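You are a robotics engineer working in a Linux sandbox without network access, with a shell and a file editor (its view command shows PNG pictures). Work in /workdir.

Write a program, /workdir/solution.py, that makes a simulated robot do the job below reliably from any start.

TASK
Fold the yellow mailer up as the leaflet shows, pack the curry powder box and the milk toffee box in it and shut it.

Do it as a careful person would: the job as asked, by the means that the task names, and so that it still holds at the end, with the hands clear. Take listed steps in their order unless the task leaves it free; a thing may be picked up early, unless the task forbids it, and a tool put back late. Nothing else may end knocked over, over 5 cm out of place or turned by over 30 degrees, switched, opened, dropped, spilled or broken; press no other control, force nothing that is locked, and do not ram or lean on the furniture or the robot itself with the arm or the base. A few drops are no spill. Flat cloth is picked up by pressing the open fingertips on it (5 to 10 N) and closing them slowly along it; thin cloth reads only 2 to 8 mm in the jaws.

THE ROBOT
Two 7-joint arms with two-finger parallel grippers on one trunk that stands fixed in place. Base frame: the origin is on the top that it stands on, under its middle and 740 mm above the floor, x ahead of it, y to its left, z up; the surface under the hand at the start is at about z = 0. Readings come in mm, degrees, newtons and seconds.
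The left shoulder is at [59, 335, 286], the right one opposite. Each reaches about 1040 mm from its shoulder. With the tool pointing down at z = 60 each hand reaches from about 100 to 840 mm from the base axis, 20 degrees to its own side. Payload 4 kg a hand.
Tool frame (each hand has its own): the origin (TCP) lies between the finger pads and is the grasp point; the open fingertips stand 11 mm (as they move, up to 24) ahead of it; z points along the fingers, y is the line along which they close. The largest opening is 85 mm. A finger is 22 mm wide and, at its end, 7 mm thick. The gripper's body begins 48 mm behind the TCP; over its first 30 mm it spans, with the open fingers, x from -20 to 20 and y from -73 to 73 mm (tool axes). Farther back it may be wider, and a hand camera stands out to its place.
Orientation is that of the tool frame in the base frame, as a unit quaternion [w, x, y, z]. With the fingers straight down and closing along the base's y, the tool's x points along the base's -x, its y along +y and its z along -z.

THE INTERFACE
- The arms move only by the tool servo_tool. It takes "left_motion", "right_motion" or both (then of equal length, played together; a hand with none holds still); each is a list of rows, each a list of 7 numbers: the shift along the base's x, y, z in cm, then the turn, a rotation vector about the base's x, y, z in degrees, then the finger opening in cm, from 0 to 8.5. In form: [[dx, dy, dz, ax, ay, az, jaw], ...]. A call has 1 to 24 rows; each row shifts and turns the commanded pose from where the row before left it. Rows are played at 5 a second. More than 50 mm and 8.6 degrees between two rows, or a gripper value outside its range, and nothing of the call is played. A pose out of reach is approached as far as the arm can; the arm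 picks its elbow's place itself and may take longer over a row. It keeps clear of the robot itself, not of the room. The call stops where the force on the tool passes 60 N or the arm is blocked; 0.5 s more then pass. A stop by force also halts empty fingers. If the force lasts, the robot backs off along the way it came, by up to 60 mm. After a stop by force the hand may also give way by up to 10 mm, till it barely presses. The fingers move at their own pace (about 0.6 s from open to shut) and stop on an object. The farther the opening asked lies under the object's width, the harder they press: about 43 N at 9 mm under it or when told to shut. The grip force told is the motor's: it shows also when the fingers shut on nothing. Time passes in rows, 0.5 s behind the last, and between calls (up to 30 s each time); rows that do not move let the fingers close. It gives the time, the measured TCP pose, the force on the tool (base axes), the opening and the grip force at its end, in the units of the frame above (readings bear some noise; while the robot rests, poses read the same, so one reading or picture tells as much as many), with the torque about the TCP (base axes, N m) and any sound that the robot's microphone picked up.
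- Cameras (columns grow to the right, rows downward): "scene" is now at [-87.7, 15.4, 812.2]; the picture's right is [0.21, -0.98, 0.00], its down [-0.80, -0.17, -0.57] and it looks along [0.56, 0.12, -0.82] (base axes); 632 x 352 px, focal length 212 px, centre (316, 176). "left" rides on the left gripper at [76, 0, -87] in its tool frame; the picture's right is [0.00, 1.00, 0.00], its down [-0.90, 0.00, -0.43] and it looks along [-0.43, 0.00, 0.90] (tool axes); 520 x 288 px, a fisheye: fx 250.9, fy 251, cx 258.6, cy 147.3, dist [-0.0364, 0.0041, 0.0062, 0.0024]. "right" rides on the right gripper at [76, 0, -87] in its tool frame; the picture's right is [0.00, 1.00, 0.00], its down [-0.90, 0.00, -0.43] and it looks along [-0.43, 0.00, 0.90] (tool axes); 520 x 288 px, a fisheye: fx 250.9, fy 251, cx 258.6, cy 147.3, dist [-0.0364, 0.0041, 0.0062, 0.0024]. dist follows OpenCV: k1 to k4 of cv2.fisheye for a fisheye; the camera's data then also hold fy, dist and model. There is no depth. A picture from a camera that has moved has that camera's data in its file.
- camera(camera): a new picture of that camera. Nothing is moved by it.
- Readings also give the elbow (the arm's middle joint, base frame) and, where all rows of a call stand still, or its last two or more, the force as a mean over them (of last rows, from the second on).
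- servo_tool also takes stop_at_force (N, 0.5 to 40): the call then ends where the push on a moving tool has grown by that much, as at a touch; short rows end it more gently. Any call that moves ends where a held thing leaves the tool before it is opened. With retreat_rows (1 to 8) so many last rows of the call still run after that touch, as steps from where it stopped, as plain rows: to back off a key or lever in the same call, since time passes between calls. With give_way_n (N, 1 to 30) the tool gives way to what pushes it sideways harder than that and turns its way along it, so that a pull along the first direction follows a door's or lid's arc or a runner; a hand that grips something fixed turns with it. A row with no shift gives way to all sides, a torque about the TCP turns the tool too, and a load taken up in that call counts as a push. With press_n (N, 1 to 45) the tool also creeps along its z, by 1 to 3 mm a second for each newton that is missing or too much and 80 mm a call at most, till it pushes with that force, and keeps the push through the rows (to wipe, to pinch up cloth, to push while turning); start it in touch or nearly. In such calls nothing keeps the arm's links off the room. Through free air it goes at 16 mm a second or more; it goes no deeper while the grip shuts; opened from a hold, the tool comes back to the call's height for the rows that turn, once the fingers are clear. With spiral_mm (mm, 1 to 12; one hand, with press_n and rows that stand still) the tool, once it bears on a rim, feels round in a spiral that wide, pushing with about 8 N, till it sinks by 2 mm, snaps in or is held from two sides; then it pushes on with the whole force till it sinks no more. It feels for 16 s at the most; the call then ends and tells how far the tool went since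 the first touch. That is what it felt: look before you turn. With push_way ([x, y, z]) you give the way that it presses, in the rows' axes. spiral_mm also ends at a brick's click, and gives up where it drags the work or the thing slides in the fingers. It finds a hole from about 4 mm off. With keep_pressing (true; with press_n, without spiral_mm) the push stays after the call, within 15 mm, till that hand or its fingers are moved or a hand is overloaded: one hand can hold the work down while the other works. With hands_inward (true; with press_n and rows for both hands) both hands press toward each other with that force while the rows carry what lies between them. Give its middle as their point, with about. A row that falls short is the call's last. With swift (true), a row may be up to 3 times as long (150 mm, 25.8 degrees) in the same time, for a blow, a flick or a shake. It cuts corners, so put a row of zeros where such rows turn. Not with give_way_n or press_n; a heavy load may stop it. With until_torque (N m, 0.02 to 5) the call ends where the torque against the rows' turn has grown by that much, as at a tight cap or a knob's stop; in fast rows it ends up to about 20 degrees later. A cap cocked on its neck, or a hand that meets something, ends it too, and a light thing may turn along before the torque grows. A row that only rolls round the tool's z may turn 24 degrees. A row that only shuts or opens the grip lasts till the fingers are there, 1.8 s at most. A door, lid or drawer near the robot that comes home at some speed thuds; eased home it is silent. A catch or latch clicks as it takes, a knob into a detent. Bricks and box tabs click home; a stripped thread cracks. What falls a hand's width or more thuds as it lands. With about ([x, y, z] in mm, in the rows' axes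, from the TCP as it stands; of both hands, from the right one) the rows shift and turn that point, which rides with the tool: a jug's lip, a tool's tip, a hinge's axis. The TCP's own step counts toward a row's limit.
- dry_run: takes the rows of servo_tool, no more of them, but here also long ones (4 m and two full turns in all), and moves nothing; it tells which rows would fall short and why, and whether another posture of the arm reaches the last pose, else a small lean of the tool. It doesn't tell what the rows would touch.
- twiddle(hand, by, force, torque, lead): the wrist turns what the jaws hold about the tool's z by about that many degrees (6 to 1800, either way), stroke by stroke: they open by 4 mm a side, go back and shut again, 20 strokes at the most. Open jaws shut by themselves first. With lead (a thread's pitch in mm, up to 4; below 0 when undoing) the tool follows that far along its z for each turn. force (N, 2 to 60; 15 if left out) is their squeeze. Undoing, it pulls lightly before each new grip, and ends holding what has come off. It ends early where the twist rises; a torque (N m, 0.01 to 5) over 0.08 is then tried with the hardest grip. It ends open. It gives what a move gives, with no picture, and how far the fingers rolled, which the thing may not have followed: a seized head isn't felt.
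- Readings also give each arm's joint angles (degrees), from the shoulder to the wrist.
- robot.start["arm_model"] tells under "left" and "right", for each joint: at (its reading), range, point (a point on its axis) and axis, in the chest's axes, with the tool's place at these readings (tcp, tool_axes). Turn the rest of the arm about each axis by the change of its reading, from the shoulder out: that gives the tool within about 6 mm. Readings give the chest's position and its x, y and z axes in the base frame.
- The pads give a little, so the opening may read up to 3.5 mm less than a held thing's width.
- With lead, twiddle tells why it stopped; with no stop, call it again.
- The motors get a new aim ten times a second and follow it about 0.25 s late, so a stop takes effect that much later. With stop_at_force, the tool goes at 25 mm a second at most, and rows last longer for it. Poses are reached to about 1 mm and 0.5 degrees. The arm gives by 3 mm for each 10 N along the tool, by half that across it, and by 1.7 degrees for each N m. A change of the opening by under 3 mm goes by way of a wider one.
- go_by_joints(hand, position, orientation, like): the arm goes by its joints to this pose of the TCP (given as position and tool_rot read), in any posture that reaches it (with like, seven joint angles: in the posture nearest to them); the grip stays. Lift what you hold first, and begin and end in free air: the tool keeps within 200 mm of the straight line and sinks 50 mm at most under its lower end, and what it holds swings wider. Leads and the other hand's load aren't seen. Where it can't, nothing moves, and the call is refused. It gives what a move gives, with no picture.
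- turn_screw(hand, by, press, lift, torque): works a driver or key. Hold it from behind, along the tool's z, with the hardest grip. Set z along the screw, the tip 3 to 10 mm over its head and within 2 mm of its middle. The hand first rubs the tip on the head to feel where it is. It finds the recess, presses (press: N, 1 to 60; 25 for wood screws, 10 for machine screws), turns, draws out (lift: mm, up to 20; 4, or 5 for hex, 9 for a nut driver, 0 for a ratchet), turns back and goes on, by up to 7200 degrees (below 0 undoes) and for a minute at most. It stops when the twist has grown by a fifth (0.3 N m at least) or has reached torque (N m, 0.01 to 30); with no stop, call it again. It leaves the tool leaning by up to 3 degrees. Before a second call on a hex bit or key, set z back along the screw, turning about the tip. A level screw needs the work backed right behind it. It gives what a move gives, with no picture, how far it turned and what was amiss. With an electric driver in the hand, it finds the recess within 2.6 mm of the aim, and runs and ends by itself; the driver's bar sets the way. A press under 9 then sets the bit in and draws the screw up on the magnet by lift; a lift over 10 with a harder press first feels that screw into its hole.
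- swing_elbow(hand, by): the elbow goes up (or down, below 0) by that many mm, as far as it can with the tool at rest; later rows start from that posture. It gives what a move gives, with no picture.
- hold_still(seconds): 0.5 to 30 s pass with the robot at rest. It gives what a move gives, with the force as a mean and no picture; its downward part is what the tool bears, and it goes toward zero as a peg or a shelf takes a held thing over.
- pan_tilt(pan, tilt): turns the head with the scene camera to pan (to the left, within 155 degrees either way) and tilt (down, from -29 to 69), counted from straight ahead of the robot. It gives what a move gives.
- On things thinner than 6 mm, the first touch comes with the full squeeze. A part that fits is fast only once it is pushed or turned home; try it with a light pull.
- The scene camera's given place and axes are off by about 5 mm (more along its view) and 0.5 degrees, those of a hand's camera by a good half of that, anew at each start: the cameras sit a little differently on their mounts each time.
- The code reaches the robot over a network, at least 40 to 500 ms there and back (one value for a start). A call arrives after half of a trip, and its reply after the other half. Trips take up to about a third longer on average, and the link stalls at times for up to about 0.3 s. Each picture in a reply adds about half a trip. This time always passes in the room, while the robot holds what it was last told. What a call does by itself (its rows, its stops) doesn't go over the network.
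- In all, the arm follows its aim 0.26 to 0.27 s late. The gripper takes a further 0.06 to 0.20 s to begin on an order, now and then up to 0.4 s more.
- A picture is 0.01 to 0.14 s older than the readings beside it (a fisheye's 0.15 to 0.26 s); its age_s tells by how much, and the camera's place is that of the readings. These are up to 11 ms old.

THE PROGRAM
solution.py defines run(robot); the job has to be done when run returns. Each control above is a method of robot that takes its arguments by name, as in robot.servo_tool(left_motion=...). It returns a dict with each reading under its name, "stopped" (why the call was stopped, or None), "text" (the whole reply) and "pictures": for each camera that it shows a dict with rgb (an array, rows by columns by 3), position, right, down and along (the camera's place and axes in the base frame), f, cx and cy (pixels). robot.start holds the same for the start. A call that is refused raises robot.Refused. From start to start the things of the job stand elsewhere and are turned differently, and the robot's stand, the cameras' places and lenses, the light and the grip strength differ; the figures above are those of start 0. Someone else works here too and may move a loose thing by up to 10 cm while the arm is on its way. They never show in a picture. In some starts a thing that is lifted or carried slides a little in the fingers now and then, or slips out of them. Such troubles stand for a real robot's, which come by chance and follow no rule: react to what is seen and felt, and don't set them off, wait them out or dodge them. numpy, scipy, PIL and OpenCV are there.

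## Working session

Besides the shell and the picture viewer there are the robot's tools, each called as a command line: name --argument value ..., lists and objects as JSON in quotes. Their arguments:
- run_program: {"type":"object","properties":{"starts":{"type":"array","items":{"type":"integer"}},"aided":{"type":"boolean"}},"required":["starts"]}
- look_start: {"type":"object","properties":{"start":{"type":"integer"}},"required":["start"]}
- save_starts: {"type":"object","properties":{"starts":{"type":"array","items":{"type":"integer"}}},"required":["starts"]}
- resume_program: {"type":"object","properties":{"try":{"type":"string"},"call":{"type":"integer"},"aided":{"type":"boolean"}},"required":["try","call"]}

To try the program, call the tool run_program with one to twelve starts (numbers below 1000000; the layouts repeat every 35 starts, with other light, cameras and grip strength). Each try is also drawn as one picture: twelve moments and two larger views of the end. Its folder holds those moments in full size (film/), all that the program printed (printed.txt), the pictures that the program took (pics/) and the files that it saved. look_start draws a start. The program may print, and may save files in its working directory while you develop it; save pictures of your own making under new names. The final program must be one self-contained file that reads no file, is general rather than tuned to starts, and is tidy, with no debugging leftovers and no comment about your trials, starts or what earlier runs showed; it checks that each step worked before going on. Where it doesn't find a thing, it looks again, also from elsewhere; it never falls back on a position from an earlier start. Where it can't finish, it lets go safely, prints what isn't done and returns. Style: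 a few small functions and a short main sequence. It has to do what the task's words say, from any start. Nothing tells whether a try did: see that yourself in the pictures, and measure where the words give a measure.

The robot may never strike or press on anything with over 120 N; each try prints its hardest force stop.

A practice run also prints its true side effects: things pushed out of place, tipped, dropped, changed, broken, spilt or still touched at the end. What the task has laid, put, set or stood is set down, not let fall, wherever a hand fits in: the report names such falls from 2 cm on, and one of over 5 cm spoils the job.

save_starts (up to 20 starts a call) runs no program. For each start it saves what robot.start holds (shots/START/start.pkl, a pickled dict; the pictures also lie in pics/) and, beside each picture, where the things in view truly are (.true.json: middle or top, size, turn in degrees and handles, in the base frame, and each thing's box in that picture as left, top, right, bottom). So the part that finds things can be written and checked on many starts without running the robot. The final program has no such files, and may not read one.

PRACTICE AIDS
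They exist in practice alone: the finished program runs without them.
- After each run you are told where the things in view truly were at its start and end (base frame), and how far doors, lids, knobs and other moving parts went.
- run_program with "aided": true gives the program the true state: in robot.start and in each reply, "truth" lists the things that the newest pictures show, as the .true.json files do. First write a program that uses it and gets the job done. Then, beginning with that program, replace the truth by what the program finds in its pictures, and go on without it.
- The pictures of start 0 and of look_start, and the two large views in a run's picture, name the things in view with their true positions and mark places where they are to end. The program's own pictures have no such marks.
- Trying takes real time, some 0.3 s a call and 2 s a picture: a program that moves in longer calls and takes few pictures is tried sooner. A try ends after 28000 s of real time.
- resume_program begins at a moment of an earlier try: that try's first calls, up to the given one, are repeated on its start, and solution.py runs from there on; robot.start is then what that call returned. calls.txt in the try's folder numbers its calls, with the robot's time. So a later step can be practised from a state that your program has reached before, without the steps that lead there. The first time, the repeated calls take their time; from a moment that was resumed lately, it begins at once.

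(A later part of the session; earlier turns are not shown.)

```bash
cd /workdir; cat src/p4_hand.py src/p5_plan.py
```

```text
# ---------------------------------------------------------------- moving a hand

def clearance(room, hand, poses, berth=4):
    """The balls of an arm in these base frame poses, the room left to its joints and to things, and its twist."""
    centres, slack, twist = arm_balls(hand, poses)
    free = (lookup(room.from_all, centres[..., :-3, :]) - RADII[:-3]).min(-1) - berth
    above = (centres[..., 2:, 2] - RADII[2:]).min(-1) + 5
    return centres, np.minimum.reduce([slack, free, above]), twist


def find_route(start, goal, slacks, margin):
    """Two poses to pass on the way from start to goal, and by how much that way is too tight."""
    def judge(vias):
        ends = np.broadcast_to([start, goal], (len(vias), 2, 7))
        knots = np.concatenate([ends[:, :1], vias, ends[:, 1:]], 1)
        legs = np.diff(knots, axis=1)
        poses = knots[:, :3, None] + legs[:, :, None] * np.sin(np.linspace(0, np.pi / 2, 16))[:, None] ** 2
        poses[:, 1, :, 6] = max(start[6], goal[6])
        poses = poses.reshape(len(vias), -1, 7)
        slack = slacks(poses)
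        wanted = [slack[:, :1, i, None] + norm(poses[..., :3] - poses[0, i, :3]) / 4 for i in (0, -1)]
        wanted = np.minimum(margin, np.minimum(*wanted))
        length = np.maximum(norm(legs[..., :3]), 5 * norm(legs[..., 3:6])).sum(-1) + norm(legs[..., :3]).sum(-1) / 4
        return (np.maximum(0, wanted - slack) ** 2).sum((0, 2)), length, (np.minimum(wanted, 0) - slack).max((0, 2))

    random = np.random.default_rng(margin)
    vias = np.array([[start + t * (goal - start), goal + t * (start - goal)] for t in (0, 0.15, 0.33) for _ in range(6)])
    vias[..., 2] = np.maximum(vias[..., 2], np.tile([45, 110, 170, 240, 310, 380], 3)[:, None])
    vias[:, 0, 6], vias[:, 1, 6] = start[6], goal[6]
    for spread in (1, 1, 0.7, 0.5, 0.3, 1, 0.6, 0.3, 0.2, 0):
        tight, length, shortfall = judge(vias)
        order = np.argsort(tight + length)
        best = vias[order[0]], shortfall[order[0]]
        if tight[order[0]] < 150:
            break
        noise = random.normal(size=(90, 2, 7)) * vec(90, 90, 70, 10, 10, 25, 0) * spread
        vias = np.r_[vias[order[:6]], np.tile(vias[order[:6]], (15, 1, 1)) + noise]
    return best


def rows_through(path, step, degrees):
    """Poses along the path no farther apart than this, each with the index of the pose that it leads to."""
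    rows = []
    for index, (a, b) in enumerate(zip(path, path[1:])):
        d = b - a
        shift = norm(d[:3]) + abs(tip_ahead(b[6]) - tip_ahead(a[6]))
        count = int(max(shift / step, (norm(d[3:5]) + abs(d[5])) / degrees)) + 1
        rows += [(a + d * i / count, b[6], index) for i in range(1, count + 1)]
    return rows


class Hand:
    """One arm. Poses and forces go in and out in the mailer's frame."""

    def __init__(self, job, name):
        self.job, self.name = job, name
        self.jaw = min(85, self.read('opening'))
        self.aim = self.measured()
        self.busy = False  # it holds the mailer
        self.loaded = False  # it carries a good

    @property
    def other(self):
        return self.job.hands[OTHER[self.name]]

    def read(self, what):
        return np.array(self.job.reading[f'{self.name}_{what}'], float)

    def measured(self):
        w, *axis = self.read('tool_rot')
        return pose_of(self.read('position'), Rotation.from_quat([*axis, w]).as_matrix(), self.jaw)

    def pose(self):
        return placed(inverse(self.job.place), self.measured())

    def force(self):
        return placed((0, 0, -self.job.place[2]), self.read('ft_force'))

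    def balls(self):
        pose = np.r_[self.measured()[:6], self.read('opening')]
        return np.c_[arm_balls(self.name, pose, self.read('elbow'))[0], RADII]

    def target(self):
        """The pose that the hand was last told; a free hand is simply taken to be there."""
        if norm(self.force()) < 2.5:
            self.aim = self.measured()
        return placed(inverse(self.job.place), self.aim)

    def move(self, *poses, step=40, **options):
        """Go through the poses in rows of at most step. Tells whether a touch that was asked for ended the move."""
        path = placed(self.job.place, np.array([self.target(), *poses]))
        path[1:, 5] += 360 * np.round((path[0, 5] - path[1, 5]) / 360)
        rows = rows_through(path, step, 8)
        while rows:
            self.job.reading = reading = self.job.robot.servo_tool(**self.motion(rows[:24]), **options)
            stopped = reading['stopped'] or ''
            short = re.search(r'row (\d+): ([^;]*); short by ([\d.]+) mm and ([\d.]+)', reading['text'])
            last = short or re.search(r'row (\d+)', stopped)
            done = int(last[1]) if last else 24
            (self.aim, self.jaw, _), rows = rows[:done][-1], rows[done:]
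            if stopped or short or options:
                self.aim = self.measured()
            if short and max(float(short[3]), float(short[4])) > 5:
                raise Trouble(f'the {self.name} hand fell short: {short[2]}')
            if stopped and 'left the tool' not in stopped:
                if 'stop_at_force' in options:
                    return True
                raise Trouble(f'the {self.name} arm was {stopped}')
            if rows and (stopped or short or options):
                rest = path[rows[0][2] + 1:]
                rest[:, 5] += 360 * np.round((self.aim[5] - rows[0][0][5]) / 360)
                path = np.r_[[self.aim], rest]
                rows = rows_through(path, step, 8)
        return False

    def motion(self, rows):
        frames = [tcp_of(pose) for pose in (self.aim, *(row[0] for row in rows))]
        return {f'{self.name}_motion': [
            np.r_[(q - p) / 10, Rotation.from_matrix(S @ R.T).as_rotvec(degrees=True), row[1] / 10].tolist()
            for (p, R), (q, S), row in zip(frames, frames[1:], rows)]}

    def shift(self, by, **options):
        return self.move(self.target() + np.r_[by, 0, 0, 0, 0], **options)

    def grip(self, jaw, rows=3, **options):
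        """Change the opening with the hand standing still."""
        tcp, R = tcp_of(self.target())
        self.move(*[pose_of(tcp, R, jaw)] * rows, **options)

    def check_grip(self, what):
        if self.read('opening') < 2:
            raise Trouble(f'the fingers missed {what}')

    def touch(self, depth, force=3):
        return self.shift(-depth * Z, step=5, stop_at_force=force)

    def press(self, force, jaw=None, rows=5, **options):
        self.grip(self.jaw if jaw is None else jaw, rows, press_n=force, push_way=DOWN, **options)

    def travel(self, goal):
        """Go to a pose through free air, round the card, the other arm and the things in the room."""
        if not self.other.busy:
            self.other.park()
        self.raise_elbow()
        for margin in (20, 35, 50, 30, 65):
            path, shortfall = self.route(goal, margin)
            self.aim, rows = path[0], rows_through(path, 200, 60)[:24]
            if shortfall < 12 and 'short' not in self.job.robot.dry_run(**self.motion(rows))['text']:
                break
        else:
            raise Trouble(f'no free way for the {self.name} hand')
        self.move(*placed(inverse(self.job.place), path))
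        self.raise_elbow()

    def route(self, goal, margin):
        start, goal = self.measured(), placed(self.job.place, goal)
        centres, _, (twist, last_twist) = arm_balls(self.name, np.array([start, goal]))
        if abs(twist) > 120:
            twist += 360 * np.round((self.read('joint angles')[6] * -np.sign(SHOULDER[self.name][1]) - twist) / 360)
        swing = wrap(np.diff(bearing(centres[:, ON_HAND - 1] - SHOULDER[self.name]))[0])
        goal[5] += 360 * np.round((start[5] + swing + last_twist - twist - goal[5]) / 360)
        card, other = cKDTree(placed(self.job.place, card_balls(self.job.folds)[:, :3])), self.other.balls()
        radii = np.r_[RADII[:2] + 35 * self.loaded, RADII[2:]]

        def slacks(poses):
            centres, slack, _ = clearance(self.job.room, self.name, poses, 25)
            from_card = card.query(centres[..., :ON_HAND, :], distance_upper_bound=130)[0] - radii[:ON_HAND]
            safe = np.minimum(lookup(self.job.room.inside, poses), lookup(self.job.room.from_things, poses)) - 40
            return np.array([slack, poses[..., 2] - 20, np.minimum(99, from_card.min(-1)), np.where(self.loaded, safe / 4, 99),
                             gap(centres[..., :-1, :], radii[:-1], other) - ARM_MARGIN])

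        vias, shortfall = find_route(start, goal, slacks, margin)
        return np.array([start, *vias, goal]), shortfall

    def raise_elbow(self):
        if norm(arm_balls(self.name, self.measured())[0][ON_HAND + 3] - self.read('elbow')) > 45:
            self.job.reading = self.job.robot.swing_elbow(hand=self.name, by=200.0)

    def parked(self):
        return norm(self.measured()[:3] - home(self.name)[:3]) < 20

    def park(self):
        self.busy = True
        try:
            if not self.parked():
                self.travel(placed(inverse(self.job.place), home(self.name, self.jaw if self.loaded else 85)))
        finally:
            self.busy = False


# ---------------------------------------------------------------- where to work

PARKED = {hand: np.c_[arm_balls(hand, home(hand))[0], RADII] for hand in HANDS}
ARM_MARGIN = 22  # the robot keeps its arms this far apart
BASE_CORNERS = vec((80, 45, 0), (-80, 45, 0), (80, -45, 0), (-80, -45, 0))
GRID_STEP = vec(20, 20, 15)
GRID = vec(-40, -540, 0) + GRID_STEP * np.moveaxis(np.indices((36, 56, 24)), 0, -1)
NEIGHBOURS = [n for n in itertools.product((-1, 0, 1), repeat=3) if any(n)]
TOO_TIGHT, MOVE_COST = 3000, 120

Station = namedtuple('Station', 'cost place part worker')
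Scene = namedtuple('Scene', 'hold strokes')


def shortage(slack):
    return 2 * np.maximum(0, 15 - slack) ** 2


def mirrored(poses, s):
    """Poses laid out for side +1, for side s."""
    return np.array(poses, float) * (s, 1, 1, s, 1, s, 1) + (0, 0, 0, 0, 0, 90 * (1 - s), 0)


class Stroke:
    """The ways, each a row of poses and with its cost, in which a hand can do the same thing."""

    def __init__(self, ways, cost, avoid=None, presses=False):
        self.ways, self.presses = ways, presses
        self.keys = ways[:, np.unique(np.linspace(0, ways.shape[1] - 1, 4).round().astype(int))]
        self.cost = np.array(cost, float)
        if avoid is not None:
            hand = arm_balls('left', self.keys)[0][..., 2:ON_HAND, :]
            self.cost += shortage(np.array([gap(h, RADII[2:ON_HAND], avoid) for h in hand]) + 8).max(-1) / 2

    def own_cost(self, room, hand, place):
        centres, slack, twist = clearance(room, hand, placed(place, self.keys))
        if self.presses:
            slack = np.minimum(slack, lookup(room.inside, centres[..., :2, :]).min(-1) - 20)
        return self.cost + (shortage(slack) + np.maximum(0, np.abs(twist) - 120) ** 2 / 4).max(-1), centres

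    def best(self, room, hand, place, others):
        """The way that keeps clear best: its cost, its cost without the other arm, its poses, the arm's balls."""
        own, centres = self.own_cost(room, hand, place)
        few = np.argsort(own)[:50]
        cost = own[few] + shortage(gap(centres[few], RADII, others) - ARM_MARGIN).max(-1)
        i = few[cost.argmin()]
        return cost.min(), own[i], self.ways[i], np.concatenate([np.c_[c, RADII] for c in centres[i]])

    def reach_cost(self, hand, places):
        """A quick lower bound of the cost at many places."""
        wrists = self.keys[..., :3] - (WRIST_TO_TCP + tip_ahead(self.keys[..., 6:])) * tool_axes(self.keys)[2]
        wrists, few = np.unique(wrists.round(), axis=0, return_index=True)
        shoulder = np.c_[spun(SHOULDER[hand][:2] - places[:, :2], -places[:, 2]), np.full(len(places), 286)]
        reach = np.sqrt(dot(wrists, wrists)[..., None] + dot(shoulder, shoulder) - 2 * wrists @ shoulder.T)
        return shortage(np.minimum(reach - 252, 722 - reach)).max(1).min(0)


def stroke(s, poses, turns=(0,), give=(0, 0), **options):
    """A stroke for side s, whose camera may be turned by turns and whose lean may differ by up to give."""
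    steps = [np.arange(-g, g + 1, 10 if g > 15 else 5) for g in give]
    changes = np.array([(0, 0, 0, x, y, t, 0) for t in turns for x in steps[0] for y in steps[1]], float)
    size = norm(changes[:, 3:5] / (np.array(give) + 1))
    return Stroke(mirrored(poses + changes[size <= 1, None], s), 150 * size[size <= 1] ** 2, **options)


def arrange(room, scenes, worker, place, limit=np.inf):
    """The cost of doing these scenes at a place, and the poses chosen for their holds and strokes."""
    total, ways = 0, []
    for hold, strokes in scenes:
        others = PARKED[OTHER[worker]]
        chosen = [s.best(room, worker, place, others) for s in strokes]
        if hold and total + sum(c[1] for c in chosen) < limit:
            busy = np.concatenate([c[3] for c in chosen]) if chosen else PARKED[worker]
            _, cost, way, others = hold.best(room, OTHER[worker], place, busy)
            total, ways = total + cost, ways + [way]
            if total < limit:
                chosen = [s.best(room, worker, place, others) for s in strokes]
        total, ways = total + sum(c[0] for c in chosen), ways + [c[2] for c in chosen]
        if total >= limit:
            break
    return total, ways


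def card_slack(room, places, points):
    """How much room the card has at each of the places. Flat parts pass under the robot's posts."""
    slack = lookup(room.inside, placed(places[:, None], BASE_CORNERS)).min(-1)
    middle, (c, s) = places * (1, 1, 0), heading(places[:, 2]).T
    axes = np.array([np.c_[c, s, 0 * c], np.c_[-s, c, 0 * c], Z + 0 * middle])
    for point in points:
        field = room.from_things if point[2] < 6 else room.from_all
        slack = np.minimum(slack, lookup(field, middle + np.tensordot(point, axes, 1)))
    return slack


def mover(folds):
    """The hold by which the mailer is slid: a pinch of its front wall, or fingertips on the flat blank."""
    if folds['front'] < 50:
        return stroke(1, [at(0, 10, 3, jaw=70)], range(0, 360, 45), presses=True)
    return stroke(1, [at(0, -51.5, 30)], (0, 180), (20, 0))


def spread_costs(room, place, folds):
    """A grid of places, and what it costs to slide the mailer from place to each of them."""
    start = np.rint((place - GRID[0, 0, 0]) / GRID_STEP).astype(int) % GRID.shape[:3]
    places = GRID + place - GRID[tuple(start)]
    slack = np.full(GRID.shape[:3], -99.0)
    slack[1:-1, 1:-1] = card_slack(room, places[1:-1, 1:-1].reshape(-1, 3), card_rim(folds)).reshape(34, 54, 24)
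    free = slack > min(0, slack[tuple(start)]) - 6
    holds = [mover(folds).ways[:, 0].mean(0) * (1, 1, 1, 0, 0, 0, 1) + at(0, 0, 0, camera=turned) for turned in (0, 180)]
    hand_slack = [clearance(room, hand, placed(places[free], hold))[1] for hand in HANDS for hold in holds]
    toll = np.full(slack.shape, np.inf)
    toll[free] = 1 + (shortage(slack[free] - 5) + shortage(np.max(hand_slack, 0))) / 100
    cost, old = np.full(slack.shape, np.inf), None
    cost[tuple(start)] = 0
    while not np.array_equal(cost, old):
        old = cost
        for n in NEIGHBOURS:
            cost = np.minimum(cost, np.roll(cost, n, (0, 1, 2)) + toll * norm(n * vec(7, 7, 12)))
    return places, cost


def find_path(room, start, goal, folds):
    """The places through which to slide the mailer."""
    places, cost = spread_costs(room, goal, folds)
    off = norm(places[..., :2] - start[:2]) + 2 * np.abs(wrap(places[..., 2] - start[2]))
    nodes = [np.unravel_index(np.argmin(cost + 50 * off), cost.shape)]
    while cost[nodes[-1]] > 0:
        around = [tuple(np.add(nodes[-1], n) % cost.shape) for n in NEIGHBOURS]
        nodes.append(min(around, key=cost.__getitem__))
    path = np.array([start, *(places[node] for node in nodes[1:]), goal][:max(2, len(nodes))])
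    path[:, 2] = np.degrees(np.unwrap(np.radians(path[:, 2])))
    return path


def find_station(room, place, folds, layouts, hands, failed_at):
    """The cheapest place to slide the mailer to, part to work on and hand to do it."""
    def dislike(places):
        return 200 * sum((norm(places[..., :2] - p[:2]) < 50) & (np.abs(wrap(places[..., 2] - p[2])) < 25) for p in failed_at)

    best = Station(TOO_TIGHT, None, None, None)
    for (part, (scenes, swept)), worker in itertools.product(layouts.items(), hands):
        cost = dislike(place) + shortage(card_slack(room, place[None], swept)[0])
        cost += arrange(room, scenes, worker, place, best.cost)[0]
        if cost < best.cost:
            best = Station(cost, place, part, worker)
    if best.cost < MOVE_COST + 50:
        return best
    places, travel = spread_costs(room, place, folds)
    places, travel = places[travel < np.inf], travel[travel < np.inf]
    travel += MOVE_COST + dislike(places)
    bounds = {}
    for part, (scenes, swept) in layouts.items():
        standing = travel + shortage(card_slack(room, places, swept))
        for worker in hands:
            jobs = [(s, worker) for scene in scenes for s in scene.strokes]
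            jobs += [(scene.hold, OTHER[worker]) for scene in scenes if scene.hold]
            bounds[part, worker] = standing, standing + sum(s.reach_cost(hand, places) for s, hand in jobs)
    off = (places - place) / GRID_STEP
    wanted = (np.rint(off[:, :2]) % 2 == 0).all(-1)
    for _ in range(3):
        queue = [(bound[i], standing[i], i, key) for key, (standing, bound) in bounds.items()
                 for i in np.flatnonzero(wanted & (bound < best.cost))]
        for bound, standing, i, (part, worker) in sorted(queue, key=lambda item: item[0]):
            if bound < best.cost:
                cost = standing + arrange(room, layouts[part][0], worker, places[i], best.cost - standing)[0]
                if cost < best.cost:
                    best = Station(cost, places[i], part, worker)
        if best.place is None:
            raise Trouble('there is no place on the table with room for the hands')
        wanted = (norm(places[:, :2] - best.place[:2]) < 30) & (np.abs(wrap(places[:, 2] - best.place[2])) < 20)
        bounds = {(best.part, best.worker): bounds[best.part, best.worker]}
    return best
```

```bash
cd /workdir; cat src/p6_steps.py
```

```text
# ---------------------------------------------------------------- the folds
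# Each step has a layout (its scenes, and the points that the card sweeps through) and a function that does it.

UP = at(0, 0, 1)
ANY_WAY = range(0, 360, 45)


def swept(folds, *changes):
    return np.unique(np.concatenate([card_rim({**folds, **change}) for change in ({}, *changes)]).round(), axis=0)


def with_jaw(pose, jaw):
    """The pose with another opening and the TCP where it is."""
    tcp, R = tcp_of(pose)
    return np.r_[tcp + tip_ahead(jaw) * R[:, 2], pose[3:6], jaw]


def behind_wall(angle, toward):
    """y and z of a fingertip that pushes the front (toward -1) or back wall to this angle."""
    y, z = spun(vec(48, -8), angle) if angle < 150 else spun(vec(52, -5), angle)
    return toward * (51.5 + y), HALF + z


def base_hold(s, folds, x, y=-8, *changes):
    standing = np.concatenate([card_balls({**folds, **change}) for change in ({}, *changes)])
    return stroke(s, [at(x, y, 3)], ANY_WAY, (30, 30), avoid=standing, presses=True)


def hold_down(hand, hold):
    """Pin the card to the table, then see where it has come to lie."""
    hand.travel(hold[0] + 14 * UP)
    if not hand.touch(30):
        raise Trouble('the card was not felt under the fingers')
    for force in (15, 30):
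        hand.press(force, keep_pressing=True)
    hand.busy = True
    hand.job.look(hand.other)


def pinch_front(hand, pose):
    """Take the front wall between the fingers; pose is where they are with the wall upright."""
    astride = with_jaw(pose, 50) + at(0, -40 * np.cos(np.radians(hand.job.folds['front'])), 0)
    hand.travel(astride + 45 * UP)
    hand.move(astride, *[pose] * 3)
    hand.check_grip('the front wall')
    hand.busy = True


def pry(hand, start, outward, force, radius, height):
    """Raise a flat flap on an arc: shut fingers push against its cut edge and lift it by friction."""
    hand.travel(start + 7 * UP)
    if hand.touch(11) or hand.force()[2] > 2:
        hand.shift(np.clip((hand.force()[2] - 4) / 4, -1.2, 2) * Z)
    else:
        hand.move(start)
    floor = hand.pose()[2]
    for _ in range(9):
        missing = force - hand.force() @ (outward - 0.4 * Z)
        if missing < force / 5:
            break
        hand.shift(-outward * np.clip(missing / 2.4, 0.7, 3.5))
    else:
        raise Trouble('the edge of the card was not felt')
    for i in range(24):
        risen = hand.pose()[2] - floor
        angle = np.arcsin(min(1, (risen + 3) / radius)) * (i > 0)
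        out, up = np.cos(angle) * outward + np.sin(angle) * Z, np.cos(angle) * Z - np.sin(angle) * outward
        if risen > height or i > 1 and hand.force() @ out < 1:
            break
        hand.shift(6 * up - out * np.clip((force - hand.force() @ out) / 3, -2, 3) * (i > 0))
    hand.shift(30 * outward + 7 * Z)
    if risen < 0.6 * height:
        raise Trouble('the edge of the card slipped off the fingers')


def front_layout(s, folds):
    edge = stroke(s, [at(25, -131, 1, camera=90), at(25, -90, 45, camera=90)], (0, 180))
    push = [at(25, -130, 6, 0, -20), at(25, -112, 8, 0, -20)]
    push += [at(25, *behind_wall(a, -1), 0, -20 if a < 60 else -10) for a in (35, 55, 80, 105, 125, 138, 148, 156, 164, 175)]
    hold = stroke(s, [at(-10, 22, 3, 0, 10)], ANY_WAY, (30, 30), presses=True)
    return [Scene(hold, [edge, stroke(s, push, (0, 180), (30, 10))])], swept(folds, {'front': 90})


def fold_front(job, s, hand, hold, edge, push):
    hold_down(hand.other, hold)
    if job.folds['front'] < 20:
        pry(hand, edge[0], -Y, 16, 61.5, 40)
        job.folds['front'] = 29
    hand.travel(push[0])
    hand.move(*push[1:], *[push[-1]] * 20, step=10)
    hand.shift(vec(0, -30, 55))
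    job.folds.update({'front': 86, ('front ear', 1): -35, ('front ear', -1): -35})


def lid_layout(s, folds):
    edge = stroke(s, [at(0, 284, 1, camera=90), at(0, 250, 90, camera=90)], (0, 180))
    scoop = [at(0, y, z, 0, 25, jaw=50) for y, z in ((257, 16), (239, 16), (223, 38), (199, 75), (162, 113))]
    pull = stroke(s, scoop + [at(0, 172, 105, 0, 25), at(0, 55, 172, 0, 5)], (0, 180), (10, 0))
    states = [{'back': 15, 'lid': 36}, {'back': 45, 'lid': 20}, {'back': 82, 'lid': 12}]
    return [Scene(base_hold(s, folds, 55, 8, states[2]), [edge, pull])], swept(folds, *states)


def lift_lid(job, s, hand, hold, edge, pull):
    """Get the lid's far edge between the fingers and pull it up, keeping it taut so that the back wall follows."""
    hold_down(hand.other, hold)
    if job.folds['back'] + job.folds['lid'] < 6:
        pry(hand, edge[0], Y, 12, 140, 85)
        job.folds['lid'] = 8
    hand.travel(pull[0])
    hand.move(*pull[1:5], *[pull[5]] * 4, step=12)
    hand.check_grip('the lid')
    pose, hinge = pull[5].copy(), vec(51.5, HALF)
    radius, angle = norm(pose[1:3] - hinge), bearing(pose[1:3] - hinge)
    while angle < 88 and radius < 210:
        tension = -hand.force()[1:] @ heading(angle)
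        radius += np.clip((10 - tension) / 3, -2, 4 if tension < 3 else 2)
        angle += 3 if tension < 6 else 6
        pose[1:3], pose[4] = hinge + radius * heading(angle), min(25, 98 - angle)
        hand.move(pose, step=8)
    hand.grip(30)
    hand.shift(vec(0, 20, 45))
    job.folds.update(back=34, lid=16)


def back_layout(s, folds):
    states = [{'back': angle} for angle in (60, 85, 115, 135, 150)]
    push = [at(35, y, z, 0, 25) for y, z in ((250, 14), (140, 14), (115, 20))]
    push += [at(35, *behind_wall(a, 1), 0, 25 if a < 100 else 15) for a in (55, 70, 90, 110, 125, 135, 143, 149, 156, 166)]
    hold = base_hold(s, folds, 122, -25, *states)
    return [Scene(hold, [stroke(s, push, (0, 90, 180), (30, 10))])], swept(folds, *states)


def fold_back(job, s, hand, hold, push):
    hold_down(hand.other, hold)
    hand.travel(push[0])
    hand.move(push[1], step=25)
    hand.move(*push[2:], *[push[-1]] * 20, step=10)
    hand.move(push[6], push[3], push[3] + at(0, 60, 20))
    job.folds.update(back=77, lid=16)


def ear_layout(ear, folds):
    name, s = ear
    if name == 'front ear':
        path = [at(122, -108, 25, 0, -25), at(122, -62, 25, 0, -25), at(117, -40, 25, 0, -25), at(105, -25, 25, 0, -20),
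                at(91, -21, 25, 0, -12), at(75, -24, 26), at(60, -36, 27)]
        push = stroke(s, np.array(path) + at(0, 0, 0, camera=270), give=(10, 0), avoid=card_balls(folds, LID))
    else:
        path = [at(130, 115, 25, 25, 0, 55), at(126, 90, 25, 25, -5, 55), at(122, 68, 25, 22, -15, 45),
                at(112, 42, 25, 15, -20, 20), at(92, 28, 25, 5, -20), at(70, 32, 25, 0, -20), at(57, 48, 25, 0, -20)]
        push = stroke(s, np.array(path) + at(0, 0, 0, camera=270), give=(10, 5), avoid=card_balls(folds, LID))
    return [Scene(base_hold(s, folds, -35), [push])], swept(folds, {'back': 55}, {'back': 90})


def fold_ear(job, ear, hand, hold, push):
    hold_down(hand.other, hold)
    hand.travel(push[0])
    hand.move(*push[1:], step=10)
    hand.shift(vec(0, 20 if ear[0] == 'front ear' else -15, 0))
    hand.shift(vec(10 * ear[1], 0, 55))
    job.folds[ear] = 80


def on_flap(outer, inner):
    """The pose of a pinch on the inner wall of side +1, with the walls' directions at these angles to the table."""
    x, z = (88.3, HALF) + 61.1 * heading(outer) + 6.6 * heading(0.38 * outer + 0.62 * inner) \
        + (28 - 0.6 * min(15, outer)) * heading(inner)
    return at(x, -5, z, 90 - inner, 0, 270)


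def side_layout(s, folds):
    edge = stroke(s, [at(233, -25, 1), at(207, -25, 48)], (0, 180))
    scoop = [at(x, -5, z, 25, 0, 270, 50) for x, z in ((212, 16), (186, 16), (167, 34))]
    lift = [on_flap(a, np.interp(a, (3, 45, 87), (65, 80, 100))) for a in (3, 15, 30, 45, 60, 72, 80, 87)]
    states = [{('outer', s): angle, ('inner', s): 25} for angle in (10, 45, 90)]
    return [Scene(base_hold(s, folds, -35), [edge, stroke(s, scoop + lift)])], swept(folds, *states)


def raise_side(job, s, hand, hold, edge, lift):
    hold_down(hand.other, hold)
    if job.folds['inner', s] < 9:
        pry(hand, edge[0], s * X, 8, 63, 46)
        job.folds['inner', s] = 13
    hand.travel(lift[0])
    hand.move(*lift[1:3], step=10)
    hand.grip(0, 4)
    hand.check_grip('the side flap')
    hand.move(*lift[3:], lift[-3], step=10)
    hand.grip(30)
    hand.shift(40 * Z)
    job.folds.update({('outer', s): 42, ('inner', s): 18})


def straddling(x, z, jaw, lean):
    """The pose astride side +1 that has the tip of the inner finger at x and z."""
    dx, dz = (jaw / 2 + 3.5) * heading(-lean)
    return at(x + dx, -3, z + dz, lean, -6, 270, jaw)


def locked(folds, s):
    return folds['outer', s] > 80 and folds['top', s] + folds['inner', s] > 165


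def roll_layout(s, folds):
    over = [straddling(x, z, 55, 25) for x, z in ((190, 75), (145, 80), (108, 98), (72, 107), (58, 98), (51, 83))]
    over += [straddling(*p) for p in ((50, 72, 50, 25), (52, 62, 42, 20), (53, 52, 38, 14), (56, 44, 35, 7), (62, 35, 29, 0))]
    lock = [at(80, 10, 33, 0, -20, 270, 32), *(at(x, 26, 28, 0, -37, 270, jaw) for x, jaw in ((80, 32), (83, 22), (85, 14)))]
    strokes = [stroke(s, over), stroke(s, lock)]
    points = swept(folds, {('outer', s): 90})
    if locked(folds, -s):
        return [Scene(base_hold(s, folds, -35), strokes)], points
    return [Scene(ear_grip(s, folds, 'back'), strokes), Scene(ear_grip(s, folds, 'front'), [])], points


def ear_grip(s, folds, wall):
    """The stroke that takes the far ear of the front or back wall by its end, and turns the wall upright with it."""
    toward = 1 if wall == 'back' else -1
    poses = []
    for angle in np.linspace(folds[wall], 90, 4):
        y, z = spun(vec(2, 40), angle)
        poses.append(at(-85, toward * (51.5 + y), HALF + z, 0, -3, 270))
    astride = with_jaw(poses[0], 36) + at(-6, 0, 0)
    return stroke(s, [astride + 65 * UP, astride, *poses])


def stand_wall(hand, grip):
    hand.travel(grip[0])
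    hand.move(grip[1], with_jaw(grip[2], 15) + (grip[1] - grip[2]) * at(0.3, 0, 0), *[grip[2]] * 4, step=15)
    hand.check_grip('the ear')
    hand.move(*grip[3:], step=4)


def brace(job, hand, back_grip, front_grip):
    """Get both walls upright, or their ears would stand too high, and hold the box down by the back wall's far ear."""
    if job.folds['front'] < 83:
        stand_wall(hand, front_grip)
        job.folds['front'] = 86
        job.let_go()
    stand_wall(hand, back_grip)
    hand.press(18, keep_pressing=True)
    hand.busy = True
    job.folds['back'] = 88
    job.look(hand.other)
    if min(job.folds['front'], job.folds['back']) < 78:
        raise Trouble('the walls did not come upright')


def roll_side(job, s, hand, hold, over, lock, front_grip=None):
    """Roll the inner wall over the ears, then squeeze the double wall and press on it till the tab drops in."""
    if front_grip is None:
        hold_down(hand.other, hold)
    else:
        brace(job, hand.other, hold, front_grip)
    hand.travel(over[0])
    hand.move(over[1], step=15)
    job.folds.update({('outer', s): 51, ('top', s): 30, ('inner', s): 75})
    if hand.move(*over[2:], step=8, stop_at_force=25):
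        raise Trouble('the inner wall jammed')
    hand.move(*lock)
    hand.grip(4)
    hand.grip(12)
    hand.touch(20, 8)
    for jaw in (12, 3, 11, 3, 14):
        hand.press(25, jaw, 6)
        if 'click' in job.reading['text']:
            break
    hand.shift(5 * Z)
    hand.grip(24)
    hand.shift(vec(0, -40, 70))
    job.folds.update({('outer', s): 90, ('top', s): 82, ('inner', s): 97, ('front ear', s): 90, ('back ear', s): 90})


def on_panel(folds, name, x, y, z=0):
    """Where a point of the flat blank is with these folds."""
    R, shift = panel_frames(folds)[name]
    return R @ vec(x, y, z) + shift


def front_hold(s, folds):
    return stroke(s, [at(-45, -51.5, 40, -15)], (0, 180), (20, 0), avoid=card_balls(folds, LID))


def wing_layout(s, folds):
    path = [at(*on_panel({**folds, ('wing', 1): angle}, ('wing', 1), 110, 140, -12), *20 * heading(90 - angle),
               min(30, 90 - angle)) for angle in (-20, 10, 35, 60, 85, 110, 135, 160)]
    push = stroke(s, path, (-30, 0, 30), (10, 5), avoid=card_balls(folds, LID[:2]))
    return [Scene(front_hold(s, folds), [push])], swept(folds)


def bend_wing(job, s, hand, hold, push):
    pinch_front(hand.other, hold[0])
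    job.look(hand)
    hand.travel(push[0])
    hand.move(*push[1:], *push[-2:2:-1], step=10)
    hand.shift(vec(15 * s, 0, 80))
    job.folds['wing', s] = 88


def tuck_layout(s, folds):
    def pinch(lid, tuck, grip):
        state = {**folds, 'lid': lid, 'tuck': tuck}
        R = panel_frames(state)['tuck'][0] @ turn(90 * X) @ grip
        return pose_of(on_panel(state, 'tuck', 0, 237) - tip_ahead(0) * R[:, 2], R, 0)

    rest, swung = folds['lid'], 60 - folds['back']
    states = [*np.linspace((rest, folds['tuck']), (swung, 95), 7), (swung + 15, 75), (rest - 5, 55)]
    grips = [(aside, camera) for aside in (-30, -15, 0, 15, 30) for camera in (0, 180)]
    ways = np.array([[pinch(*state, turn(aside * Y) @ turn(camera * Z)) for state in states] for aside, camera in grips])
    ways[..., 5] = np.unwrap(ways[..., 5], period=360)
    bend = Stroke(ways, [aside ** 2 / 10 for aside, _ in grips])
    return [Scene(front_hold(s, folds), [bend])], swept(folds, {'lid': swung})


def bend_tuck(job, s, hand, hold, bend):
    pinch_front(hand.other, hold[0])
    job.look(hand)
    hand.travel(with_jaw(backed(bend[0], 45), 40))
    hand.move(with_jaw(bend[0], 40), *[bend[0]] * 4)
    hand.check_grip('the tuck flap')
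    hand.move(*bend[1:], step=10)
    hand.grip(30)
    hand.move(backed(hand.target(), 50))
    job.folds.update(tuck=53, lid=job.folds['lid'] - 10)


def backed(pose, by):
    """The pose drawn back along the fingers."""
    return pose - np.r_[by * tool_axes(pose)[2], 0, 0, 0, 0]


def over_ridge(folds, rise, tuck, on_lid, on_tuck, loose=0):
    """The pose with one fingertip on the lid and one on the tuck flap, so far from their crease."""
    state = {**folds, 'lid': 180 - rise - folds['back'], 'tuck': tuck}
    back, front = on_panel(state, 'lid', 0, 212 - on_lid, -HALF - loose), on_panel(state, 'tuck', 0, 212 + on_tuck, -HALF)
    return at(*(back + front) / 2, 0, -bearing((back - front)[1:]), 0, norm(back - front))


def shut_layout(s, folds):
    rise = 180 - folds['back'] - folds['lid']
    path = [over_ridge(folds, rise, 72, 14, 42, 12)]
    path += [over_ridge(folds, *key) for key in ((78, 76, 14, 42), (65, 86, 24, 40), (50, 98, 36, 39), (38, 108, 46, 38),
                                                 (31, 110, 52, 38), (25, 110, 55, 36), (15, 102, 58, 22), (7, 95, 58, 8))]
    close = stroke(s, [backed(path[0], 45)] + path, (0, 180), (10, 0))
    return [Scene(None, [close, stroke(s, [at(0, -25, 80)], ANY_WAY, (20, 20))])], swept(folds)


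def shut_lid(job, s, hand, close, press):
    """Bring the lid down with one finger while the other keeps the tuck flap folded, till that is inside."""
    hand.travel(close[0])
    job.folds.update(lid=180 - job.folds['back'], tuck=88)
    if hand.move(*close[1:], step=8, stop_at_force=15):
        raise Trouble('the lid jammed')
    hand.touch(10, 10)
    hand.shift(20 * Z)
    hand.travel(press[0])
    hand.touch(25, 12)
    hand.shift(30 * Z)
```

```bash
cd /workdir; cat src/p7_job.py src/p8_main.py src/dev.py; cat src/extra.py; cat sm.sh lg.sh
```

```text
# ---------------------------------------------------------------- the goods

def pick_stroke(good, place, upright=False):
    """The ways to take a good lying at place, in the base frame; askew or leaning ones cost more."""
    options = [(turned, askew, lean, aside) for turned in (0, 180)
               for askew in ((0,) if upright else range(-24, 25, 8))
               for lean in ((0,) if upright else range(-50, 51, 10)) for aside in ((0,) if upright else (-6, 0, 6))]
    poses = [at(0, 0, 2 + abs(lean) / 6 + abs(aside) / 2, *spun(vec(lean, aside), askew), turned + askew, good.width)
             for turned, askew, lean, aside in options]
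    ways = [[with_jaw(pose, 85), pose + 40 * UP] for pose in poses]
    return Stroke(placed(place, ways), [askew ** 2 / 3 + lean ** 2 / 15 + aside ** 2 * 3 for _, askew, lean, aside in options])


def best_pick(job, good, place, upright=False):
    """The cost, the hand and the pose, in the base frame, of the best way to take a good lying at place."""
    ways = pick_stroke(good, place, upright)
    options = [(ways.best(job.room, hand, ORIGIN, PARKED[OTHER[hand]]), hand) for hand in HANDS]
    (cost, _, way, _), hand = min(options, key=lambda option: option[0][0])
    return cost, job.hands[hand], with_jaw(way[0], good.width)


def pick_up(job, good, upright=False):
    """Take a good from the table. Gives the hand and its pose, in the base frame, at the grasp."""
    for _ in range(4):
        cost, hand, pose = best_pick(job, good, job.goods[good], upright)
        if cost > TOO_TIGHT:
            raise Trouble(f'the {good.name} is out of reach')
        hand.travel(placed(inverse(job.place), with_jaw(pose, 85) + 70 * UP))
        if job.find_good(good, hand) > 15:
            continue
        _, hand, pose = best_pick(job, good, job.goods[good], upright)
        local = placed(inverse(job.place), pose)
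        hand.travel(with_jaw(local, 85) + 30 * UP)
        hand.move(with_jaw(local, 85), step=10, stop_at_force=10)
        hand.grip(good.width - 12, 5)
        hand.shift(30 * Z)
        hand.loaded = abs(hand.read('opening') - good.width) < 6
        if hand.loaded:
            return hand, pose
        hand.shift(-28 * Z, step=10, stop_at_force=5)
        hand.grip(85)
        hand.shift(40 * Z)
    raise Trouble(f'the {good.name} could not be picked up')


def set_down(hand, good, pose, depth):
    """Lower a held good from depth above pose till it stands, and let go."""
    hand.travel(np.r_[pose[:6], hand.jaw] + depth * UP)
    if hand.read('opening') < good.width - 6:
        hand.loaded = False
        raise Trouble(f'the {good.name} slipped out of the fingers')
    hand.touch(depth + 6, 4)
    if hand.pose()[2] > pose[2] + 8:
        raise Trouble(f'the {good.name} did not go down')
    hand.grip(good.width + 12, 4)
    hand.loaded = False
    hand.shift((depth + 10) * Z)


def put_aside(job, good, zone):
    """Move a good to a spot clear of the zone's points, where a hand can take it straight from above."""
    hand, pose = pick_up(job, good)
    room, spots = job.room, GROUND[::3, ::3].reshape(-1, 3)
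    spots = spots[(lookup(room.inside, spots) > 70) & (lookup(room.from_things, spots) > 70)]
    taken = [np.r_[place[:2], 0] for other, place in job.goods.items() if other != good]
    apart = gap(spots[:, None], 0, np.c_[np.r_[zone, taken] * (1, 1, 0), np.zeros(len(zone) + len(taken))])
    cost = norm(spots[:, :2] - pose[:2]) / 4 + np.maximum(0, 200 - apart) + shortage(apart - 90)
    turned = placed(np.c_[np.zeros((7, 2)), np.arange(-90, 91, 30)], pose * (0, 0, 1, 1, 1, 1, 1))
    there = (turned[:, None] + np.pad(spots, ((0, 0), (0, 4)))).reshape(-1, 7)
    upright = [there * (1, 1, 1, 0, 0, 1, 1) + at(0, 0, 0, camera=camera) for camera in (0, 180)]
    cost = np.tile(cost, len(turned)) + np.abs(there[:, 5] - pose[5]) / 3
    cost += shortage(clearance(room, hand.name, there)[1] - 10)
    cost += shortage(np.max([clearance(room, hand.name, poses)[1] for poses in upright], 0) - 10)
    job.goods[good] = there[cost.argmin(), [0, 1, 5]]
    set_down(hand, good, placed(inverse(job.place), there[cost.argmin()]), 25)


def pack_layout(good, folds):
    strokes = [stroke(1, [at(good.set_at, 3, z, camera=270, jaw=good.width) for z in (85, 5)])]
    if good.pushed_to:
        strokes += [stroke(1, [at(x - good.width / 2 - 7, 3, 10, camera=270) for x in (good.set_at - 8, good.pushed_to)])]
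    return [Scene(None, strokes)], swept(folds)


def pack_good(job, good, hand, place, nudge=None):
    """Set a good down across the box, as near its side as the hand fits in, and push it on to make room."""
    pick_up(job, good, upright=True)
    set_down(hand, good, place[1], 75)
    del job.goods[good]
    if nudge is not None:
        hand.travel(nudge[0] + 40 * UP)
        hand.move(nudge[0], nudge[1], step=10, stop_at_force=8)
        hand.shift(vec(-5, 0, 70))


# ---------------------------------------------------------------- the job

class Job:
    """The robot, and what is known of the room, the mailer and the goods."""

    def __init__(self, robot):
        self.robot, self.reading = robot, robot.start
        self.place, self.folds, self.goods = ORIGIN, dict.fromkeys(CREASES, 0.0), {}
        everywhere = np.ones(GROUND.shape[:2], bool)
        self.room = Room(everywhere, TALL * everywhere)
        self.hands = {name: Hand(self, name) for name in HANDS}

    def view(self, hand, target=(0, 10, 20), distance=190):
        """Bring a hand's camera over the mailer."""
        ways = stroke(1, [at(0, 0, 0, 0, -15, jaw=85)], ANY_WAY, (40, 30))
        ways = Stroke(ways.ways + np.pad(target - distance * tool_axes(ways.ways)[2], ((0, 0), (0, 0), (0, 4))),
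                      ways.cost, card_balls(self.folds))
        if not hand.other.busy:
            hand.other.park()
        hand.travel(ways.best(self.room, hand.name, self.place, hand.other.balls())[2][0])

    def slide(self, path):
        """Move the mailer along the first part of path, as far as one hold allows."""
        flat, holds = self.folds['front'] < 50, mover(self.folds)
        path = path[:5] if flat else path
        cost = np.array([[holds.own_cost(self.room, hand, place)[0] for place in path] for hand in HANDS])
        cost = np.maximum.accumulate(cost, 1)[:, 1:] - 100 * np.arange(len(path) - 1)[:, None]
        index, last, way = np.unravel_index(cost.argmin(), cost.shape)
        hand, hold, path = self.hands[HANDS[index]], holds.ways[way, 0], path[:last + 2]
        if flat:
            lead = (path[-1] - path[0]) * FLAT_SLIP / 2
            start, end = placed(inverse(self.place), placed([path[0] - lead, path[-1] + lead], hold))
            hand.travel(start + 14 * UP)
            hand.touch(30)
            hand.press(12, rows=2)
            end[2] = hand.pose()[2]
            hand.move(end, step=10, press_n=12, push_way=DOWN)
        else:
            pinch_front(hand, hold)
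            hand.move(*placed(inverse(self.place), placed(path[1:], hold)), step=20)
            hand.grip(50)
        self.place, hand.busy = path[-1], False
        hand.shift(50 * Z)
        self.look(hand)

    def clear_goods(self, zone):
        for good, place in list(self.goods.items()):
            if norm(zone[:, :2] - place[:2]).min() < 80:
                put_aside(self, good, zone)

    def settle(self, layout, parts, hands, failed_at):
        """Bring the mailer to where one of the parts can be worked on. Gives that part, the hand and its poses."""
        layouts = {part: layout(part, self.folds) for part in parts}
        _, goal, part, worker = find_station(self.room, self.place, self.folds, layouts, hands, failed_at)
        scenes, points = layouts[part]
        ways = arrange(self.room, scenes, worker, goal)[1]
        needed = placed(goal, np.r_[points[points[:, 2] < 30], np.concatenate(ways)[:, :3]])
        for _ in range(15):
            if norm(goal[:2] - self.place[:2]) < 12 and abs(wrap(goal[2] - self.place[2])) < 5:
                self.clear_goods(needed)
                return part, self.hands[worker], arrange(self.room, layout(part, self.folds)[0], worker, self.place)[1]
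            path, rim = find_path(self.room, self.place, goal, self.folds), card_rim(self.folds)
            self.clear_goods(np.concatenate([needed, *(placed(place, rim[rim[:, 2] < 30]) for place in path)]))
            self.slide(path)
        raise Trouble('the mailer would not move to where there is room')

    def let_go(self):
        """Take the hands off the card."""
        for hand in self.hands.values():
            if hand.read('opening') > hand.jaw + 1.5 and not hand.loaded:
                hand.grip(min(85, hand.read('opening') + 24))
            if hand.busy or hand.pose()[2] < 70:
                hand.shift(6 * Z)
                hand.shift(max(20, 85 - hand.pose()[2]) * Z)
            hand.busy = False

    def do(self, name, layout, act, parts, done, hands=HANDS):
        """Do a step on each of the parts, and again where it is not seen to have worked."""
        failed_at = []
        while len(failed_at) < 5:
            left = [part for part in parts if not done(self.folds, part)]
            if not left:
                return
            part, hand = left[0], min(self.hands.values(), key=lambda h: norm(SHOULDER[h.name][:2] - self.place[:2]))
            try:
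                part, hand, ways = self.settle(layout, left, hands, failed_at)
                act(self, part, hand, *ways)
            except Trouble as trouble:
                print(f'{name}: {trouble}')
            self.let_go()
            self.look(hand)
            if not done(self.folds, part):
                failed_at.append(self.place)
        raise Trouble(f'{name} did not work')


def build_box(job):
    job.do('folding the front wall', front_layout, fold_front, SIDES, lambda f, s: f['front'] > 60)
    job.do('lifting the lid', lid_layout, lift_lid, SIDES, lambda f, s: f['back'] > 22)
    job.do('folding the back wall', back_layout, fold_back, SIDES, lambda f, s: f['back'] > 60)
    ears = [(name, s) for name in ('front ear', 'back ear') for s in SIDES]
    job.do('folding the ears', ear_layout, fold_ear, ears, lambda f, ear: f[ear] > 65)
    for count in (1, 2):
        sides = [s for s in SIDES if not locked(job.folds, s)]
        job.do('raising a side', side_layout, raise_side, sides, lambda f, _: any(f['outer', s] > 28 for s in sides))
        job.do('locking a side', roll_layout, roll_side, [max(sides, key=lambda s: job.folds['outer', s])], locked)


def pack(job):
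    for good in list(job.goods):
        if best_pick(job, good, job.goods[good], upright=True)[0] > 200:
            put_aside(job, good, placed(job.place, card_rim(job.folds)))
        hand = best_pick(job, good, job.goods[good], upright=True)[1]
        job.do(f'packing the {good.name}', pack_layout, pack_good, [good], lambda f, g: g not in job.goods, [hand.name])


def shut(job):
    job.do('bending the wings', wing_layout, bend_wing, SIDES, lambda f, s: f['wing', s] > 80)
    job.do('bending the tuck flap', tuck_layout, bend_tuck, SIDES, lambda f, s: f['tuck'] > 42)
    job.do('shutting the lid', shut_layout, shut_lid, [1], lambda f, s: f['back'] + f['lid'] > 172)


def run(robot):
    job = Job(robot)
    try:
        job.survey()
        build_box(job)
        pack(job)
        shut(job)
    except Trouble as trouble:
        print('Not finished:', trouble)
    job.let_go()
    for hand in job.hands.values():
        hand.park()


# ================================================================ DEV ONLY
import pickle, sys, time, traceback, builtins
np.set_printoptions(precision=0, suppress=True, linewidth=200)
_log = open('log.txt', 'w')
def print(*a): _log.write(' '.join(' '.join(map(str, a)).split()).replace('[ ', '[').replace('. ', ' ').replace('.]', ']') + '\n'); _log.flush()
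TN = {'front wall': 'front', 'back wall': 'back', 'lid': 'lid', 'tuck flap': 'tuck'}
for _s, _w in ((1, 'right'), (-1, 'left')):
    TN.update({f'{_w} {a}': (b, _s) for a, b in (('front ear', 'front ear'), ('back ear', 'back ear'), ('outer wall', 'outer'), ('wall top', 'top'), ('inner wall', 'inner'), ('lid wing', 'wing'))})
def short(k): return {'front': 'F', 'back': 'B', 'lid': 'L', 'tuck': 'T'}[k] if isinstance(k, str) else ''.join(w[0] for w in k[0].split()) + '+-'[k[1] < 0]
class Spy:
    def __init__(s, r):
        s.r = r; s.start = r.start; s.n = 0; s.T = {}; s.shown = {}; s.job = None; s.seen = {}; s.note(r.start); s.lastm = None
    def note(s, r):
        if 'truth' not in r: return
        s.seen = {t['name']: t for t in r.get('truth', [])}; s.T.update(s.seen)
    def tfolds(s, seen=None):
        return {TN[n[14:]]: t['now'] for n, t in (s.seen if seen is None else seen).items() if n[14:] in TN and n.startswith('yellow') and 'now' in t}
    def tplace(s, n='yellow mailer'):
        m = s.T[n]; return vec(*m['centre'][:2], m['yaw'])
    def __getattr__(s, name):
        f = getattr(s.r, name)
        if not callable(f) or name == 'Refused': return f
        def call(**kw):
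            r = f(**kw); s.n += 1; s.note(r)
            if name == 'dry_run' and 'short' in r['text']: print('   dry:', r['text'][:110])
            if name in ('camera', 'dry_run'): return r
            fr = sys._getframe(1); names = []
            while fr and len(names) < 6: names.append(fr.f_code.co_name); fr = fr.f_back
            names = [n for n in names if n not in ('move', 'shift', '<lambda>', 'call')]
            j = s.job; old = j.reading; j.reading = r
            o = f"{s.n} {names[0]}"
            for h in HANDS:
                if h + '_motion' in kw or kw.get('hand') == h:
                    H = j.hands[h]; jw = H.jaw; H.jaw = min(85, float(H.read('opening'))); p = H.pose(); H.jaw = jw
                    o += f" {h[0].upper()}{p[:3]}" + (f"{np.r_[p[3:5], wrap(p[5])]}" if names[0] == 'travel' else f" f{H.force()}") + (f" j{p[6]:.1f}" if .5 < p[6] < 84 else '')
            j.reading = old; ch = ''
            for k, v in s.tfolds().items():
                if abs(v - s.shown.get(k, 0)) > 2: s.shown[k] = v; ch += f' {short(k)}={v:.0f}'
            m = s.seen.get('yellow mailer')
            if m:
                e = placed(inverse(j.place), vec(*m['centre'])); e = np.r_[e[:2], wrap(m['yaw'] - j.place[2]), m['tilt']]
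                if s.lastm is None or np.abs(e - s.lastm).max() > 1.6: ch += f' m{e}'; s.lastm = e
            if ch or names[0] not in ('travel', 'pry', 'lift_lid', 'press', 'raise_elbow') or VERBOSE or 'stopped in' in r['text'] and 'limit' in r['text']: print(o, '|' + ch)
            for l in r['text'].split('\n'):
                if l.strip() and not l.startswith(('time:', 'left_', 'right_', 'chest', 'head pan', 'left joints', 'right joints', 'stops so far', 'hardest')) and 'as much as was asked' not in l and 'touch' not in l[:40] and 'left the tool' not in l and name != 'swing_elbow': print('   >>', l[:150])
            return r
        return call
VERBOSE, STOP, FAILS = False, 99, 2
def pack_pic(p): return dict(p, rgb=cv2.imencode('.png', p['rgb'])[1])
def true_look(job, hand, **kw):
    job.view(hand, **kw); spy = job.robot; pics = {}; seen = {}
    for c in ('scene', hand.name):
        pics[c] = pack_pic(spy.camera(camera=c)['pictures'][c]); seen.update(spy.seen)
    pickle.dump(dict(pics=pics, place=job.place, folds=dict(job.folds), tplace=spy.tplace(), tfolds=spy.tfolds(seen), tilt=spy.T['yellow mailer']['tilt'], balls={h: H.balls() for h, H in job.hands.items()}, poses={h: H.measured() for h, H in job.hands.items()}, goods={g.name: spy.tplace(g.name) for g in GOODS if g.name in spy.T}), open(f'look{spy.n:03d}.pkl', 'wb'))
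    if 'yellow mailer' in seen: job.place = spy.tplace()
    job.folds.update(spy.tfolds(seen)); spy.lastm = np.zeros(4)
    print(spy.n, 'LOOK', job.place, ' '.join(f'{short(k)}={v:.0f}' for k, v in job.folds.items() if abs(v) > 3))
def true_good(job, good, hand):
    spy = job.robot; p = spy.camera(camera=hand.name)['pictures'][hand.name]; new = spy.tplace(good.name); d = norm(new[:2] - job.goods[good][:2])
    pickle.dump(dict(pics={hand.name: pack_pic(p)}, good=good.name, tplace=new), open(f'good{spy.n:03d}.pkl', 'wb')); job.goods[good] = new; return d
def true_survey(job):
    spy = job.robot
    for h in job.hands.values(): h.park()
    pics = [with_colours(spy.start['pictures']['scene'], 'scene')]
    for pan in (-55, 55, 0):
        spy.pan_tilt(pan=pan, tilt=58); pics.append(with_colours(spy.camera(camera='scene')['pictures']['scene'], 'scene'))
    for c in HANDS: pics.append(with_colours(spy.camera(camera=c)['pictures'][c], c))
    job.place = spy.tplace(); job.goods = {g: spy.tplace(g.name) for g in GOODS}
    pickle.dump(dict(pics=[{k: v for k, v in pack_pic(p).items() if k not in ('red', 'yellow', 'bright')} for p in pics], tplace=job.place, goods={g.name: p for g, p in job.goods.items()}), open('survey.pkl', 'wb'))
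    job.room = map_room(pics, job.goods.values())
if TRUTH: Job.look, Job.find_good, Job.survey = true_look, true_good, true_survey
_do, _settle = Job.do, Job.settle
def do(job, name, *a, **k):
    job.stage += 1
    if job.stage < job.skip_to: return
    if job.stage > STOP: raise SystemExit
    print(f'=== {job.stage} {name}'); _do(job, name, *a, **k)
def settle(job, *a):
    if len(a[-1]) >= FAILS: raise SystemExit
    save(job); t = time.process_time(); out = _settle(job, *a); save(job)
    print(f'{job.robot.n} AT', job.place, out[0] if not isinstance(out[0], Good) else '', out[1].name, *[w[0][3:6] for w in out[2]], f't={job.reading["time"]:.0f} cpu={time.process_time()-t:.0f}'); return out
def save(job):
    pickle.dump(dict(n=job.robot.n, stage=job.stage, place=job.place, folds=job.folds, goods={g.name: p for g, p in job.goods.items()}, room=(job.room.table, job.room.heights), jaws={h: H.jaw for h, H in job.hands.items()}, T=job.robot.T, mounts=getattr(job, 'mounts', None)), open(f'state{job.robot.n:03d}.pkl', 'wb'))
Job.do, Job.settle = do, settle
_init, _run = Job.__init__, run
def init(job, robot):
    _init(job, robot); robot.job = job; job.stage = job.skip_to = 0
    if RESUME:
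        S = pickle.load(open(RESUME, 'rb')); robot.n = S['n']; robot.T = {**S['T'], **robot.T}; job.skip_to = S['stage']
        job.place, job.folds, job.room = S['place'], S['folds'], Room(*S['room']); job.goods = {g: S['goods'][g.name] for g in GOODS if g.name in S['goods']}; robot.shown = dict(job.folds)
        if S['mounts'] is not None: job.mounts = S['mounts']
        for h, H in job.hands.items(): H.jaw = S['jaws'][h]
        job.survey = lambda: None
Job.__init__ = init
def run(robot):
    try: _run(Spy(robot))
    except SystemExit: pass
    except Exception: _log.write(traceback.format_exc()); _log.flush()
    print('END cpu', round(time.process_time()))
# summary of a log
grep -E "^===|AT |^[a-zA-Z]|>>|dry:" runs/$1/log.txt | cut -c1-${2:-150}
# lg.sh run from to [width]
awk -v a=$2 -v b=$3 '{n=$1+0; if(n>0) c=n; if(c>=a && c<=b) print}' runs/$1/log.txt | grep -v " pry " | cut -c1-${4:-120}cat: src/extra.py: No such file or directory
```

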